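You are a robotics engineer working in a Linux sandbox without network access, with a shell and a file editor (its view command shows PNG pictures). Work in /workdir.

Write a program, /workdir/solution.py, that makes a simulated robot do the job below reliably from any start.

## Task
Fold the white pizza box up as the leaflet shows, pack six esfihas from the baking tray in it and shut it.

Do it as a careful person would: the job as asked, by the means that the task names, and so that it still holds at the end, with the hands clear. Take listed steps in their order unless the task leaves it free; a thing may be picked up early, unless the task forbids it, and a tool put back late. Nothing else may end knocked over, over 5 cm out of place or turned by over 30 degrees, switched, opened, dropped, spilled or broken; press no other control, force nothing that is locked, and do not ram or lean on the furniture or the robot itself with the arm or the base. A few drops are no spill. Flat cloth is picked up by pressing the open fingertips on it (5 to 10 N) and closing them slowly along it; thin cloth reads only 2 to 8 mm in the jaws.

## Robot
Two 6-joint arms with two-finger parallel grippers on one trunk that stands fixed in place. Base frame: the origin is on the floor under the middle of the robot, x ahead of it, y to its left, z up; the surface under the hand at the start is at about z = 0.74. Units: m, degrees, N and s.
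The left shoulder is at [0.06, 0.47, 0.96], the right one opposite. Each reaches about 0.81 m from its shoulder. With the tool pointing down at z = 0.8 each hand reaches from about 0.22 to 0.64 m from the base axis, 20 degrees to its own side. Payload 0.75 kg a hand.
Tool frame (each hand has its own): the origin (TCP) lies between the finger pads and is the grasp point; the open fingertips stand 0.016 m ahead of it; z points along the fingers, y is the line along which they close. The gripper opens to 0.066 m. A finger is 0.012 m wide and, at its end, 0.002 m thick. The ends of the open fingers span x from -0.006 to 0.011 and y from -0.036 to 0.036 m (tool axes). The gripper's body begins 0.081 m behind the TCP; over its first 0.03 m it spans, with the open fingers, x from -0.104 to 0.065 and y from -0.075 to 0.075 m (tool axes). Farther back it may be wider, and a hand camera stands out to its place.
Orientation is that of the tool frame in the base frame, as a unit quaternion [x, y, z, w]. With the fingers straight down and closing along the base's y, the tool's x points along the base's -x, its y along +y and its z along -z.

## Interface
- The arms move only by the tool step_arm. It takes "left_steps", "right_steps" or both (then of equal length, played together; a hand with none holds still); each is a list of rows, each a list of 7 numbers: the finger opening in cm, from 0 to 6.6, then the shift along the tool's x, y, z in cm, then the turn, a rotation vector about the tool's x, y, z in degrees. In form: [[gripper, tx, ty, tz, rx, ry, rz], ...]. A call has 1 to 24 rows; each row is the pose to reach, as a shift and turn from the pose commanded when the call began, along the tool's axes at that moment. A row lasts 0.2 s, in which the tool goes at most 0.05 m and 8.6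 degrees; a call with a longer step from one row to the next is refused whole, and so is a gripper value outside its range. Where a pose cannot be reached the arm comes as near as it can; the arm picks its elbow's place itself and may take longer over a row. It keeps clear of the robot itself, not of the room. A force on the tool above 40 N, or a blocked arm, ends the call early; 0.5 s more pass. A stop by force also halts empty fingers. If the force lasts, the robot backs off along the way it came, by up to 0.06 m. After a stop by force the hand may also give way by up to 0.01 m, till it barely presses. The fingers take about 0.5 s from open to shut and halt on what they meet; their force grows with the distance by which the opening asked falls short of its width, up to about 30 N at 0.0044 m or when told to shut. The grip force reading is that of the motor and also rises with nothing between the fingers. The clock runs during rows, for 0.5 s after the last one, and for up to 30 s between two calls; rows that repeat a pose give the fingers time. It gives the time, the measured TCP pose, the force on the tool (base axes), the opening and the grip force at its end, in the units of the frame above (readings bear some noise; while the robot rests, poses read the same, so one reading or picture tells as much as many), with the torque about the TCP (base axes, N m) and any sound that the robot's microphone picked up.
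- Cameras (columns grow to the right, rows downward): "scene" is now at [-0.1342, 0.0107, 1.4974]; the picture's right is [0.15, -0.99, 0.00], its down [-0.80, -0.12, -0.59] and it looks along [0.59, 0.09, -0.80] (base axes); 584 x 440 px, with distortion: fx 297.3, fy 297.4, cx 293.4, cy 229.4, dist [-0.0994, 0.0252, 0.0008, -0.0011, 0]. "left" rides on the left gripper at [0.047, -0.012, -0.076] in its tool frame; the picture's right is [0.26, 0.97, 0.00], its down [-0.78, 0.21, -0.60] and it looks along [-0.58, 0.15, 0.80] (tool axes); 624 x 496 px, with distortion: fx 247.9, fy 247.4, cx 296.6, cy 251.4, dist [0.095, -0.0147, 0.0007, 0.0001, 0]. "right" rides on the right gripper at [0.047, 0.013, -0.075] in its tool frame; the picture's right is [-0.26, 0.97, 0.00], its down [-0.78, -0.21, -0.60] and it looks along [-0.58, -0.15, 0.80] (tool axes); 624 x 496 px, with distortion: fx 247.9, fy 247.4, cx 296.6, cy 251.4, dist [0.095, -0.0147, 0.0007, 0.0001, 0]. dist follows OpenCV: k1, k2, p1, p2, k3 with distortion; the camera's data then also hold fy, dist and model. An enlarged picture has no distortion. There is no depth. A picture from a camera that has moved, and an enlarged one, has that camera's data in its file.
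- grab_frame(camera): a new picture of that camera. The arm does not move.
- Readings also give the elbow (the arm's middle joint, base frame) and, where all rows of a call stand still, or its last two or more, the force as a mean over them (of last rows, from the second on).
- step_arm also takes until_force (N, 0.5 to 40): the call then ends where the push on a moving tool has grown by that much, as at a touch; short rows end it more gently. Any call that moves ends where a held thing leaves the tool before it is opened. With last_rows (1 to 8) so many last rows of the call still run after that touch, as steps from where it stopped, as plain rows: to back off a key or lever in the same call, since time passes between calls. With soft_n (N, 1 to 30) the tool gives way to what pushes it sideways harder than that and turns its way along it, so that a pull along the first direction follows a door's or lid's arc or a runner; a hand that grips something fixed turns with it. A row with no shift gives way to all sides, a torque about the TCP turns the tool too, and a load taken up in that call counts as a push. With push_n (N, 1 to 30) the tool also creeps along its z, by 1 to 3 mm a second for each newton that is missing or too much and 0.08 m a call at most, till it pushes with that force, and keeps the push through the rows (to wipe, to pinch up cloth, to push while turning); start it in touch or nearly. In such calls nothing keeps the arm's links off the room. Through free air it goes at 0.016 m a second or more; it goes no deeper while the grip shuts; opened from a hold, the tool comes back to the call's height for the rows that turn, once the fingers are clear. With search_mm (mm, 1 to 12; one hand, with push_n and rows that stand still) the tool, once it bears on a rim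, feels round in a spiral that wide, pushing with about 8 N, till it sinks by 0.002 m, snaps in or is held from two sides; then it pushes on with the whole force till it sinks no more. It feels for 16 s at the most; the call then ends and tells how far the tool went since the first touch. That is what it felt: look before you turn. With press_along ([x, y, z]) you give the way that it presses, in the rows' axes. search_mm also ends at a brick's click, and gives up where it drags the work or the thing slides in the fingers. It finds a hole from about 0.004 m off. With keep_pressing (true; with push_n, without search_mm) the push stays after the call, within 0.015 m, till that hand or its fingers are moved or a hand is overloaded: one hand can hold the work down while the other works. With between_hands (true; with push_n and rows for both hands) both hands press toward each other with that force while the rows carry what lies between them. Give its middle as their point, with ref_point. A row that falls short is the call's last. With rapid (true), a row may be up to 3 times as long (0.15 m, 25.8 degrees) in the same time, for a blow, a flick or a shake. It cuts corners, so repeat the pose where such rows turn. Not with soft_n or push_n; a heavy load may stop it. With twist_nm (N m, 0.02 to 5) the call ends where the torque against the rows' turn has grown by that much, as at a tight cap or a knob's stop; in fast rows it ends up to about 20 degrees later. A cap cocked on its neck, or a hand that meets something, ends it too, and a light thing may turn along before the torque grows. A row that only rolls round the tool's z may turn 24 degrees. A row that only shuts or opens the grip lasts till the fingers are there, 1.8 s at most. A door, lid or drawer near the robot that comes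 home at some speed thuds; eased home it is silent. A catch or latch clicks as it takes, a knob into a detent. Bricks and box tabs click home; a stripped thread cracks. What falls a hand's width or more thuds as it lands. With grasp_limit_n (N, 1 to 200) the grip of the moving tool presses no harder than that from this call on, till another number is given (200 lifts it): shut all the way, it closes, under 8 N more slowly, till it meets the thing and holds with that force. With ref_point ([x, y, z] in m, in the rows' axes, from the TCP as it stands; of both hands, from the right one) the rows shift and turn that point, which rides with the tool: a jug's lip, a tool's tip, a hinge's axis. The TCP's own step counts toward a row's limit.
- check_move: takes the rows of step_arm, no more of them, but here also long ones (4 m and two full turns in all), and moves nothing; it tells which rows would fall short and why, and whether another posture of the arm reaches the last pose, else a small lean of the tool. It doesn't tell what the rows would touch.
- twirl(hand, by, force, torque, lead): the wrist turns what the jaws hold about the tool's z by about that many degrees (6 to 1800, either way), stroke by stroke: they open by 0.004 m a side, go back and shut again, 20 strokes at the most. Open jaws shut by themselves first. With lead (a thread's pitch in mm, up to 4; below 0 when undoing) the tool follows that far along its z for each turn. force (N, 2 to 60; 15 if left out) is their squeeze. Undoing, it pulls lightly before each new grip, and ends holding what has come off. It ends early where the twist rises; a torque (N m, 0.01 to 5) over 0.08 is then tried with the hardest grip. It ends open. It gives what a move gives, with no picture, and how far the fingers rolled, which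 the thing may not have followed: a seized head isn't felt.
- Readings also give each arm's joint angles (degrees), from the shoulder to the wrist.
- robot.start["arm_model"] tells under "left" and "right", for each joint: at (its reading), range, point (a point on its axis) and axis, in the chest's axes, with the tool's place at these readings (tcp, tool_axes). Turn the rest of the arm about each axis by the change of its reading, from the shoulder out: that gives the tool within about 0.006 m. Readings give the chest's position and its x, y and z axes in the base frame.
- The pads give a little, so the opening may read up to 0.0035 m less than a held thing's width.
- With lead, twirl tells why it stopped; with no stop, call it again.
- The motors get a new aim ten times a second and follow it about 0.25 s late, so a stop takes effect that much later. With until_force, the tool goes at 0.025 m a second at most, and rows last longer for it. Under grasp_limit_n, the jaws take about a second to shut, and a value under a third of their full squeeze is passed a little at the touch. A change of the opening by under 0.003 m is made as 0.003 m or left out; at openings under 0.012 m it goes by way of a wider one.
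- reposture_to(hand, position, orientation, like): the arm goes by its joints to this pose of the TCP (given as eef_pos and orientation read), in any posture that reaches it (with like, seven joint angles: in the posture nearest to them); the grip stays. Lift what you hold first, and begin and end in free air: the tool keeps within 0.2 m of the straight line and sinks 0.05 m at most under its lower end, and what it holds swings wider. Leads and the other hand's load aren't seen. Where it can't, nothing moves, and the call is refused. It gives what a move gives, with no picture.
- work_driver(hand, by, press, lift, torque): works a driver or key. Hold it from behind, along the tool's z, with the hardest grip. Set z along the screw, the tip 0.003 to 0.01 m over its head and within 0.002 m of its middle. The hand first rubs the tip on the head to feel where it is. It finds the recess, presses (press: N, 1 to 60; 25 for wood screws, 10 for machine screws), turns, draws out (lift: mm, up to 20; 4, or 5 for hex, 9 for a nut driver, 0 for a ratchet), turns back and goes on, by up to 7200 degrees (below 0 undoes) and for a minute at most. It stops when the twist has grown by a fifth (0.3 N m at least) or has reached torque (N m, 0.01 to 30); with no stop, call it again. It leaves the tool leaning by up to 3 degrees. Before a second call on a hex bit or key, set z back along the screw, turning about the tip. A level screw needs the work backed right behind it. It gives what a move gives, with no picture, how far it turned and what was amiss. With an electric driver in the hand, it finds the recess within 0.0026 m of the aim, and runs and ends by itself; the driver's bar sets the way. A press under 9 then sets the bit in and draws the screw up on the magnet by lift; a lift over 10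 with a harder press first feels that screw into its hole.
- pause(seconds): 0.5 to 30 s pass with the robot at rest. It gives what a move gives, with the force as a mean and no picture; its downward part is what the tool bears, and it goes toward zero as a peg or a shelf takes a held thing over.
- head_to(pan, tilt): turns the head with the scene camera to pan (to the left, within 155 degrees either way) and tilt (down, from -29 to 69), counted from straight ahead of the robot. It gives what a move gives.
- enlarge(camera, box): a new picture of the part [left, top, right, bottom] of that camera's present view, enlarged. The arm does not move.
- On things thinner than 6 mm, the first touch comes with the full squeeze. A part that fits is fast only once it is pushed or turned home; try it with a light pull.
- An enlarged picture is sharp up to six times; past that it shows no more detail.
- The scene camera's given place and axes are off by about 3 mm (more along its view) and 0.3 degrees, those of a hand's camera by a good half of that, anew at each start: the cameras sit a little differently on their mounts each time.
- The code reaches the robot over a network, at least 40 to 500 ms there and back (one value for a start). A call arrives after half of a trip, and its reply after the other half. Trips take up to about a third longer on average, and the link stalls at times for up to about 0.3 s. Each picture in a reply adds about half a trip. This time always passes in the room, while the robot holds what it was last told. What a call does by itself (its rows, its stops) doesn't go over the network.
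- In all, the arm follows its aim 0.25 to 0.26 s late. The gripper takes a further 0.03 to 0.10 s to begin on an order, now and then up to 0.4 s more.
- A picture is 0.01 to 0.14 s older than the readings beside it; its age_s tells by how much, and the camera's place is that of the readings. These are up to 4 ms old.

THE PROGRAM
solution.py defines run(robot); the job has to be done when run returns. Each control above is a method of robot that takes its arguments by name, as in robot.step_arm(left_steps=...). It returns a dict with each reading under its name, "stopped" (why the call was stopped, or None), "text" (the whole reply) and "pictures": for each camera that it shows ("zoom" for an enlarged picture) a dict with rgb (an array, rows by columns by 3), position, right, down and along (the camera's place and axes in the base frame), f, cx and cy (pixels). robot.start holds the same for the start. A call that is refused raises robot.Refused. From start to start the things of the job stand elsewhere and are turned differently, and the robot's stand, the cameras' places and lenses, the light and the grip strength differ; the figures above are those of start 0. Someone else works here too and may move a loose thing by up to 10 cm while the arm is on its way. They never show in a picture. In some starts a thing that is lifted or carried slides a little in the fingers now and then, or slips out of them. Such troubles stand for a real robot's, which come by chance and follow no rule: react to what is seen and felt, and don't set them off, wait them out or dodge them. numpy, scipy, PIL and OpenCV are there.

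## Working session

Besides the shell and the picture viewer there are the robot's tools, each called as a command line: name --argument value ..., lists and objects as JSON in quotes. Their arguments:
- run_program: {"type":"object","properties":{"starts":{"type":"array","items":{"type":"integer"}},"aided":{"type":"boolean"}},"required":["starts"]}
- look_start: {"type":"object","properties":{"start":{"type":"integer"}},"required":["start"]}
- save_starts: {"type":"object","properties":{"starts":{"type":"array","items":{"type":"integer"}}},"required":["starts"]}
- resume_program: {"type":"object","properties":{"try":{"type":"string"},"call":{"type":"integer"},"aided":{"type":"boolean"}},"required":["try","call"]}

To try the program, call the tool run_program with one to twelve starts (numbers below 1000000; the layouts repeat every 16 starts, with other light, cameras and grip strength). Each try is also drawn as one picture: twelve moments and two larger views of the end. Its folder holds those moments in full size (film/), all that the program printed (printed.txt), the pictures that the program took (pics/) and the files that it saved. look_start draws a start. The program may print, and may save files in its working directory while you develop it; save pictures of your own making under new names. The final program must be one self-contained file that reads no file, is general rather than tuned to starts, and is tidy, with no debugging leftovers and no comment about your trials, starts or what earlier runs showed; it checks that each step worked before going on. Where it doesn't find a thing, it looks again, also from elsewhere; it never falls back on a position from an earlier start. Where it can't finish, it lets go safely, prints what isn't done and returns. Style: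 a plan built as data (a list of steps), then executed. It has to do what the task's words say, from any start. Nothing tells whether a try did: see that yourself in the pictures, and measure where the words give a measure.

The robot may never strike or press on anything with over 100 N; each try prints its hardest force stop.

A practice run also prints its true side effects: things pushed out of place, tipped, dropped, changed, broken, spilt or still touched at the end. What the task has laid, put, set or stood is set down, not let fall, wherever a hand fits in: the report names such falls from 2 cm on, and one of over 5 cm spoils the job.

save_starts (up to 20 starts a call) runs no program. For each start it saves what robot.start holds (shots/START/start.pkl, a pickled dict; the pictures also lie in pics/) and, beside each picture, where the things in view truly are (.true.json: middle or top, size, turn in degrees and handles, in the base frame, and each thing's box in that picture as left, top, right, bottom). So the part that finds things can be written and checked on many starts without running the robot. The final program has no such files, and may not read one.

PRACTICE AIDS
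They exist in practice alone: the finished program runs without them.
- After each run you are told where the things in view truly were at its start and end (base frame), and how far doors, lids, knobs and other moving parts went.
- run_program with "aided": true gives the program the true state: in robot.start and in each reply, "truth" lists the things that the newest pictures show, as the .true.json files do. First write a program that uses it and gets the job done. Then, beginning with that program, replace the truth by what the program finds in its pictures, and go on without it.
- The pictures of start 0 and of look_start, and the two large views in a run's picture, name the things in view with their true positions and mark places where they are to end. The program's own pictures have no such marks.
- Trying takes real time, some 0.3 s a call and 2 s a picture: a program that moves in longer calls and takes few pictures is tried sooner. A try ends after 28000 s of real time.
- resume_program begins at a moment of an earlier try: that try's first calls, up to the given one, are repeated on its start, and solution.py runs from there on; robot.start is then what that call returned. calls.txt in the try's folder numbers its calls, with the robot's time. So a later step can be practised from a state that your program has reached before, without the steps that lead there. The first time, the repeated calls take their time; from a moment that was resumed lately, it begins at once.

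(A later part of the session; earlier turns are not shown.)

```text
the box is packed and shut

start 307: the program ran to its end; ended at 791 s after 503 calls; force stops 1, the hardest at 46 N; side effects: none; picture: runs/138_start307/film.png
truly, at the start (base frame, m): white pizza box middle [0.367, 0.194, 0.741], turned 2.0 degrees; esfiha middle [0.345, -0.242, 0.753], turned -33.0 degrees; white pizza box inside top [0.367, 0.195, 0.743], turned 2.0 degrees; esfiha middle [0.335, -0.16, 0.753], turned -83.0 degrees; esfiha middle [0.426, -0.232, 0.753], turned 67.0 degrees; esfiha middle [0.498, -0.141, 0.753], turned 117.0 degrees; esfiha middle [0.508, -0.222, 0.753], turned 167.0 degrees; esfiha middle [0.416, -0.151, 0.753], turned 17.0 degrees; white pizza box wall top middle [0.372, 0.041, 0.741], turned to 0.0 degrees (shut 90.0, open 0.0); white pizza box front wall middle [0.371, 0.065, 0.741], turned to -0.0 degrees (shut 90.0, open 0.0); white pizza box inner wall middle [0.373, 0.016, 0.741], turned to 0.0 degrees (shut 90.0, open 0.0); baking tray middle [0.421, -0.191, 0.744], turned -83.0 degrees; white pizza box left front ear middle [0.248, 0.059, 0.741], turned to 0.0 degrees (shut 90.0, open 0.0); white pizza box right front ear middle [0.494, 0.067, 0.741], turned to 0.0 degrees (shut 90.0, open 0.0); white pizza box left side middle [0.244, 0.189, 0.741], turned to 0.0 degrees (shut 90.0, open 0.0); white pizza box right side middle [0.49, 0.198, 0.741], turned to 0.0 degrees (shut 90.0, open 0.0)
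truly, at the end (base frame, m): white pizza box middle [0.486, 0.544, 0.742], turned -50.0 degrees; esfiha middle [0.345, -0.242, 0.753], turned -33.0 degrees; white pizza box inside top [0.487, 0.545, 0.743], turned -50.0 degrees; esfiha middle [0.335, -0.16, 0.753], turned -83.0 degrees; esfiha middle [0.426, -0.232, 0.753], turned 67.0 degrees; esfiha middle [0.498, -0.141, 0.753], turned 117.0 degrees; esfiha middle [0.508, -0.222, 0.753], turned 167.0 degrees; esfiha middle [0.416, -0.151, 0.753], turned 17.0 degrees; white pizza box left front ear middle [0.309, 0.552, 0.753], turned to -2.4 degrees (shut 90.0, open 0.0); white pizza box left side middle [0.409, 0.635, 0.754], turned to 34.8 degrees (shut 90.0, open 0.0); white pizza box front wall middle [0.388, 0.462, 0.742], turned to 0.8 degrees (shut 90.0, open 0.0); white pizza box wall top middle [0.369, 0.445, 0.742], turned to 0.3 degrees (shut 90.0, open 0.0); white pizza box inner wall middle [0.35, 0.43, 0.743], turned to 0.0 degrees (shut 90.0, open 0.0); white pizza box right front ear middle [0.454, 0.38, 0.763], turned to -0.6 degrees (shut 90.0, open 0.0); white pizza box right side middle [0.553, 0.464, 0.763], turned to 80.3 degrees (shut 90.0, open 0.0); white pizza box left back ear middle [0.507, 0.717, 0.754], turned to 0.8 degrees (shut 90.0, open 0.0)
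truly, parts that move: white pizza box wall top turns from 90 (shut) to 0 (open) degrees: 0 at the start, 0 to 0.3 on the way, 0.3 at the end; white pizza box front wall turns from 90 (shut) to 0 (open) degrees: -0 at the start, -0.1 to 2.7 on the way, 0.8 at the end; white pizza box inner wall turns from 90 (shut) to 0 (open) degrees: 0 at the start, 0 to 0 on the way, 0 at the end; white pizza box left front ear turns from 90 (shut) to 0 (open) degrees: 0 at the start, -27.1 to 42.7 on the way, -2.4 at the end; white pizza box right front ear turns from 90 (shut) to 0 (open) degrees: 0 at the start, -7.4 to 0 on the way, -0.6 at the end; white pizza box left side turns from 90 (shut) to 0 (open) degrees: 0 at the start, -0.1 to 84.3 on the way, 34.8 at the end; white pizza box right side turns from 90 (shut) to 0 (open) degrees: 0 at the start, -0.1 to 139.9 on the way, 80.3 at the end; white pizza box lid flap turns from 90 (shut) to 0 (open) degrees: 0 at the start, 0 to 0 on the way, 0 at the end
trying again: stopped in row 5 (left hand): the force on the tool passed its limit at 46 N (the readings are from after the stop); the commanded pose is now the measured one
not done: fold the four ears in; fold the front wall up and roll it over the ears; raise the back wall and the lid; fold the wings and the flap in; pack six esfihas; shut the lid

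start 308: the program ran to its end; ended at 1644 s after 1063 calls; force stops 0; side effects: none; picture: runs/138_start308/film.png
truly, at the start (base frame, m): white pizza box middle [0.323, 0.258, 0.741], turned 1.0 degrees; esfiha middle [0.313, -0.054, 0.753], turned -141.0 degrees; white pizza box inside top [0.323, 0.26, 0.743], turned 1.0 degrees; esfiha middle [0.281, -0.215, 0.753], turned 59.0 degrees; esfiha middle [0.361, -0.231, 0.753], turned 9.0 degrees; esfiha middle [0.393, -0.07, 0.753], turned 169.0 degrees; esfiha middle [0.377, -0.15, 0.753], turned -91.0 degrees; esfiha middle [0.297, -0.134, 0.753], turned -41.0 degrees; white pizza box wall top middle [0.325, 0.105, 0.741], turned to 0.0 degrees (shut 90.0, open 0.0); white pizza box front wall middle [0.325, 0.13, 0.741], turned to -0.0 degrees (shut 90.0, open 0.0); white pizza box inner wall middle [0.325, 0.081, 0.741], turned to 0.0 degrees (shut 90.0, open 0.0); white pizza box right front ear middle [0.448, 0.13, 0.741], turned to 0.0 degrees (shut 90.0, open 0.0); baking tray middle [0.337, -0.142, 0.744], turned 169.0 degrees; white pizza box right side middle [0.446, 0.26, 0.741], turned to 0.0 degrees (shut 90.0, open 0.0); white pizza box left side middle [0.199, 0.256, 0.741], turned to 0.0 degrees (shut 90.0, open 0.0); white pizza box back wall middle [0.321, 0.386, 0.741], turned to -0.0 degrees (shut 90.0, open 0.0)
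truly, at the end (base frame, m): white pizza box middle [0.365, 0.135, 0.741], turned -9.0 degrees; esfiha middle [0.408, 0.196, 0.752], turned -171.0 degrees; white pizza box inside top [0.366, 0.137, 0.743], turned -9.0 degrees; esfiha middle [0.332, 0.208, 0.752], turned 134.0 degrees; esfiha middle [0.411, 0.136, 0.752], turned -67.0 degrees; esfiha middle [0.335, 0.144, 0.752], turned -75.0 degrees; esfiha middle [0.39, 0.078, 0.752], turned 71.0 degrees; esfiha middle [0.312, 0.085, 0.752], turned 39.0 degrees
truly, parts that move: white pizza box wall top turns from 90 (shut) to 0 (open) degrees: 0 at the start, -0.2 to 98 on the way, 93.8 at the end; white pizza box front wall turns from 90 (shut) to 0 (open) degrees: -0 at the start, -0.5 to 95 on the way, 89.3 at the end; white pizza box inner wall turns from 90 (shut) to 0 (open) degrees: 0 at the start, 0 to 109.8 on the way, 85.4 at the end; white pizza box right front ear turns from 90 (shut) to 0 (open) degrees: 0 at the start, -18.7 to 144.6 on the way, 89.6 at the end; white pizza box right side turns from 90 (shut) to 0 (open) degrees: 0 at the start, -0.1 to 145.2 on the way, 90.9 at the end; white pizza box left side turns from 90 (shut) to 0 (open) degrees: 0 at the start, -0.1 to 148.8 on the way, 89.7 at the end; white pizza box back wall turns from 90 (shut) to 0 (open) degrees: -0 at the start, -2.2 to 90.6 on the way, 87.2 at the end; white pizza box lid turns from 90 (shut) to 0 (open) degrees: 0 at the start, -2.7 to 94.7 on the way, 94.7 at the end
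the box is packed and shut

start 309: the program ran to its end; ended at 2015 s after 1079 calls; force stops 0; side effects: none; picture: runs/138_start309/film.png
truly, at the start (base frame, m): white pizza box middle [0.481, 0.239, 0.741], turned -4.0 degrees; esfiha middle [0.495, -0.109, 0.753], turned -127.0 degrees; white pizza box inside top [0.481, 0.241, 0.743], turned -4.0 degrees; esfiha middle [0.576, -0.273, 0.753], turned 123.0 degrees; esfiha middle [0.511, -0.224, 0.753], turned 23.0 degrees; esfiha middle [0.446, -0.175, 0.753], turned -77.0 degrees; esfiha middle [0.56, -0.159, 0.753], turned -27.0 degrees; esfiha middle [0.626, -0.208, 0.753], turned 73.0 degrees; white pizza box left front ear middle [0.35, 0.117, 0.741], turned to 0.0 degrees (shut 90.0, open 0.0); white pizza box front wall middle [0.473, 0.111, 0.741], turned to -0.0 degrees (shut 90.0, open 0.0); white pizza box wall top middle [0.471, 0.086, 0.741], turned to 0.0 degrees (shut 90.0, open 0.0); white pizza box left side middle [0.358, 0.247, 0.741], turned to 0.0 degrees (shut 90.0, open 0.0); white pizza box inner wall middle [0.469, 0.062, 0.741], turned to 0.0 degrees (shut 90.0, open 0.0); baking tray middle [0.536, -0.191, 0.744], turned -127.0 degrees; white pizza box right front ear middle [0.595, 0.101, 0.741], turned to 0.0 degrees (shut 90.0, open 0.0); white pizza box left back ear middle [0.366, 0.374, 0.741], turned to 0.0 degrees (shut 90.0, open 0.0)
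truly, at the end (base frame, m): white pizza box middle [0.393, 0.062, 0.741], turned -16.0 degrees; esfiha middle [0.444, 0.115, 0.752], turned -112.0 degrees; white pizza box inside top [0.393, 0.064, 0.743], turned -16.0 degrees; esfiha middle [0.368, 0.134, 0.752], turned -3.0 degrees; esfiha middle [0.442, 0.053, 0.752], turned -61.0 degrees; esfiha middle [0.366, 0.072, 0.752], turned 109.0 degrees; esfiha middle [0.411, -0.002, 0.752], turned 48.0 degrees; esfiha middle [0.334, 0.016, 0.752], turned 164.0 degrees
truly, parts that move: white pizza box left front ear turns from 90 (shut) to 0 (open) degrees: 0 at the start, -21.7 to 147.5 on the way, 89.5 at the end; white pizza box front wall turns from 90 (shut) to 0 (open) degrees: -0 at the start, -1.4 to 96.1 on the way, 89.4 at the end; white pizza box wall top turns from 90 (shut) to 0 (open) degrees: 0 at the start, -0.1 to 97.9 on the way, 93.9 at the end; white pizza box left side turns from 90 (shut) to 0 (open) degrees: 0 at the start, -0.2 to 146.6 on the way, 89.7 at the end; white pizza box inner wall turns from 90 (shut) to 0 (open) degrees: 0 at the start, 0 to 109.7 on the way, 85.3 at the end; white pizza box right front ear turns from 90 (shut) to 0 (open) degrees: 0 at the start, -5.9 to 143.8 on the way, 89.5 at the end; white pizza box left back ear turns from 90 (shut) to 0 (open) degrees: 0 at the start, -22.8 to 155.4 on the way, 89.3 at the end; white pizza box right side turns from 90 (shut) to 0 (open) degrees: 0 at the start, -0.1 to 139.1 on the way, 89.7 at the end
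the box is packed and shut

start 310: the program ran to its end; ended at 1686 s after 1062 calls; force stops 0; side effects: none; picture: runs/138_start310/film.png
truly, at the start (base frame, m): white pizza box middle [0.413, 0.142, 0.741], turned 1.0 degrees; esfiha middle [0.474, -0.345, 0.753], turned 1.0 degrees; white pizza box inside top [0.412, 0.144, 0.743], turned 1.0 degrees; esfiha middle [0.397, -0.318, 0.753], turned 51.0 degrees; esfiha middle [0.502, -0.268, 0.753], turned -99.0 degrees; esfiha middle [0.452, -0.163, 0.753], turned -149.0 degrees; esfiha middle [0.424, -0.24, 0.753], turned -49.0 degrees; esfiha middle [0.529, -0.19, 0.753], turned 161.0 degrees; baking tray middle [0.463, -0.254, 0.744], turned 161.0 degrees; white pizza box left front ear middle [0.292, 0.01, 0.741], turned to 0.0 degrees (shut 90.0, open 0.0); white pizza box left side middle [0.289, 0.14, 0.741], turned to 0.0 degrees (shut 90.0, open 0.0); white pizza box front wall middle [0.415, 0.014, 0.741], turned to -0.0 degrees (shut 90.0, open 0.0); white pizza box wall top middle [0.416, -0.011, 0.741], turned to 0.0 degrees (shut 90.0, open 0.0); white pizza box inner wall middle [0.416, -0.035, 0.741], turned to 0.0 degrees (shut 90.0, open 0.0); white pizza box left back ear middle [0.287, 0.267, 0.741], turned to 0.0 degrees (shut 90.0, open 0.0); white pizza box back wall middle [0.41, 0.27, 0.741], turned to -0.0 degrees (shut 90.0, open 0.0)
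truly, at the end (base frame, m): white pizza box middle [0.344, 0.018, 0.741], turned -8.0 degrees; esfiha middle [0.383, 0.076, 0.752], turned -125.0 degrees; white pizza box inside top [0.344, 0.019, 0.743], turned -8.0 degrees; esfiha middle [0.308, 0.092, 0.752], turned -163.0 degrees; esfiha middle [0.387, 0.016, 0.752], turned -20.0 degrees; esfiha middle [0.31, 0.025, 0.752], turned -59.0 degrees; esfiha middle [0.368, -0.039, 0.752], turned 83.0 degrees; esfiha middle [0.289, -0.032, 0.752], turned 46.0 degrees
truly, parts that move: white pizza box left front ear turns from 90 (shut) to 0 (open) degrees: 0 at the start, -11.3 to 147.2 on the way, 89.5 at the end; white pizza box left side turns from 90 (shut) to 0 (open) degrees: 0 at the start, -0.1 to 142.2 on the way, 89.7 at the end; white pizza box front wall turns from 90 (shut) to 0 (open) degrees: -0 at the start, -0 to 94.8 on the way, 89.4 at the end; white pizza box wall top turns from 90 (shut) to 0 (open) degrees: 0 at the start, 0 to 98.1 on the way, 94.2 at the end; white pizza box inner wall turns from 90 (shut) to 0 (open) degrees: 0 at the start, 0 to 109.9 on the way, 84.9 at the end; white pizza box left back ear turns from 90 (shut) to 0 (open) degrees: 0 at the start, -11.9 to 155.5 on the way, 89.3 at the end; white pizza box back wall turns from 90 (shut) to 0 (open) degrees: -0 at the start, -3.3 to 90.6 on the way, 87.2 at the end; white pizza box right front ear turns from 90 (shut) to 0 (open) degrees: 0 at the start, -6.8 to 142.2 on the way, 89.5 at the end
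the box is packed and shut

start 311: the program ran to its end; ended at 1737 s after 1121 calls; force stops 1, the hardest at 47 N; side effects: none; picture: runs/138_start311/film.png
truly, at the start (base frame, m): white pizza box middle [0.38, 0.38, 0.741], turned -2.0 degrees; esfiha middle [0.404, -0.109, 0.753], turned 115.0 degrees; white pizza box inside top [0.38, 0.382, 0.743], turned -2.0 degrees; esfiha middle [0.452, -0.042, 0.753], turned -145.0 degrees; esfiha middle [0.29, -0.128, 0.753], turned -35.0 degrees; esfiha middle [0.385, 0.005, 0.753], turned 165.0 degrees; esfiha middle [0.337, -0.062, 0.753], turned 65.0 degrees; esfiha middle [0.357, -0.176, 0.753], turned 15.0 degrees; white pizza box wall top middle [0.373, 0.227, 0.741], turned to 0.0 degrees (shut 90.0, open 0.0); white pizza box inner wall middle [0.372, 0.202, 0.741], turned to 0.0 degrees (shut 90.0, open 0.0); white pizza box front wall middle [0.374, 0.252, 0.741], turned to -0.0 degrees (shut 90.0, open 0.0); white pizza box right front ear middle [0.497, 0.245, 0.741], turned to 0.0 degrees (shut 90.0, open 0.0); white pizza box left front ear middle [0.251, 0.255, 0.741], turned to 0.0 degrees (shut 90.0, open 0.0); white pizza box right side middle [0.503, 0.375, 0.741], turned to 0.0 degrees (shut 90.0, open 0.0); baking tray middle [0.371, -0.085, 0.744], turned -35.0 degrees; white pizza box left side middle [0.257, 0.385, 0.741], turned to 0.0 degrees (shut 90.0, open 0.0)
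truly, at the end (base frame, m): white pizza box middle [0.343, 0.205, 0.741], turned -2.0 degrees; esfiha middle [0.376, 0.269, 0.752], turned 133.0 degrees; white pizza box inside top [0.343, 0.207, 0.743], turned -2.0 degrees; esfiha middle [0.299, 0.271, 0.752], turned 41.0 degrees; esfiha middle [0.389, 0.213, 0.752], turned -180.0 degrees; esfiha middle [0.313, 0.215, 0.752], turned -53.0 degrees; esfiha middle [0.373, 0.148, 0.752], turned 136.0 degrees; esfiha middle [0.297, 0.152, 0.752], turned 44.0 degrees; white pizza box back wall middle [0.346, 0.313, 0.763], turned to 87.2 degrees (shut 90.0, open 0.0); white pizza box right back ear middle [0.423, 0.306, 0.763], turned to 89.3 degrees (shut 90.0, open 0.0); white pizza box left back ear middle [0.269, 0.311, 0.763], turned to 89.3 degrees (shut 90.0, open 0.0)
truly, parts that move: white pizza box wall top turns from 90 (shut) to 0 (open) degrees: 0 at the start, -0.2 to 98 on the way, 93.2 at the end; white pizza box inner wall turns from 90 (shut) to 0 (open) degrees: 0 at the start, 0 to 109.8 on the way, 85.9 at the end; white pizza box front wall turns from 90 (shut) to 0 (open) degrees: -0 at the start, -0.3 to 96.1 on the way, 89.3 at the end; white pizza box right front ear turns from 90 (shut) to 0 (open) degrees: 0 at the start, -13 to 142.3 on the way, 89.5 at the end; white pizza box left front ear turns from 90 (shut) to 0 (open) degrees: 0 at the start, -24.5 to 146.9 on the way, 89.5 at the end; white pizza box right side turns from 90 (shut) to 0 (open) degrees: 0 at the start, -0.1 to 143.1 on the way, 89.6 at the end; white pizza box left side turns from 90 (shut) to 0 (open) degrees: 0 at the start, -0.1 to 147.5 on the way, 89.5 at the end; white pizza box back wall turns from 90 (shut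) to 0 (open) degrees: -0 at the start, -0.6 to 90.6 on the way, 87.2 at the end
trying again: stopped in row 5 (left hand): the force on the tool passed its limit at 47 N (the readings are from after the stop); the commanded pose is now the measured one
trying again: the box has moved
the box is packed and shut
```

```bash
cd /workdir; for s in 304 307 311; do echo == $s; cat runs/138_start$s/printed.txt; ls runs/138_start$s/pics | wc -l; done
```

```text
== 304
trying again: the inner wall does not go down
trying again: the inner wall does not go down
trying again: the inner wall does not go down
trying again: the inner wall does not go down
trying again: the inner wall does not go down
trying again: stopped in row 18 (left hand): the force on the tool passed its limit at 44 N (the readings are from after the stop); the commanded pose is now the measured one
trying again: the inner wall does not go down
trying again: the inner wall does not go down
not done: fold the front wall up and roll it over the ears; raise the back wall and the lid; fold the wings and the flap in; pack six esfihas; shut the lid
350
== 307
trying again: stopped in row 5 (left hand): the force on the tool passed its limit at 46 N (the readings are from after the stop); the commanded pose is now the measured one
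not done: fold the four ears in; fold the front wall up and roll it over the ears; raise the back wall and the lid; fold the wings and the flap in; pack six esfihas; shut the lid
260
== 311
trying again: stopped in row 5 (left hand): the force on the tool passed its limit at 47 N (the readings are from after the stop); the commanded pose is now the measured one
trying again: the box has moved
the box is packed and shut
568
```

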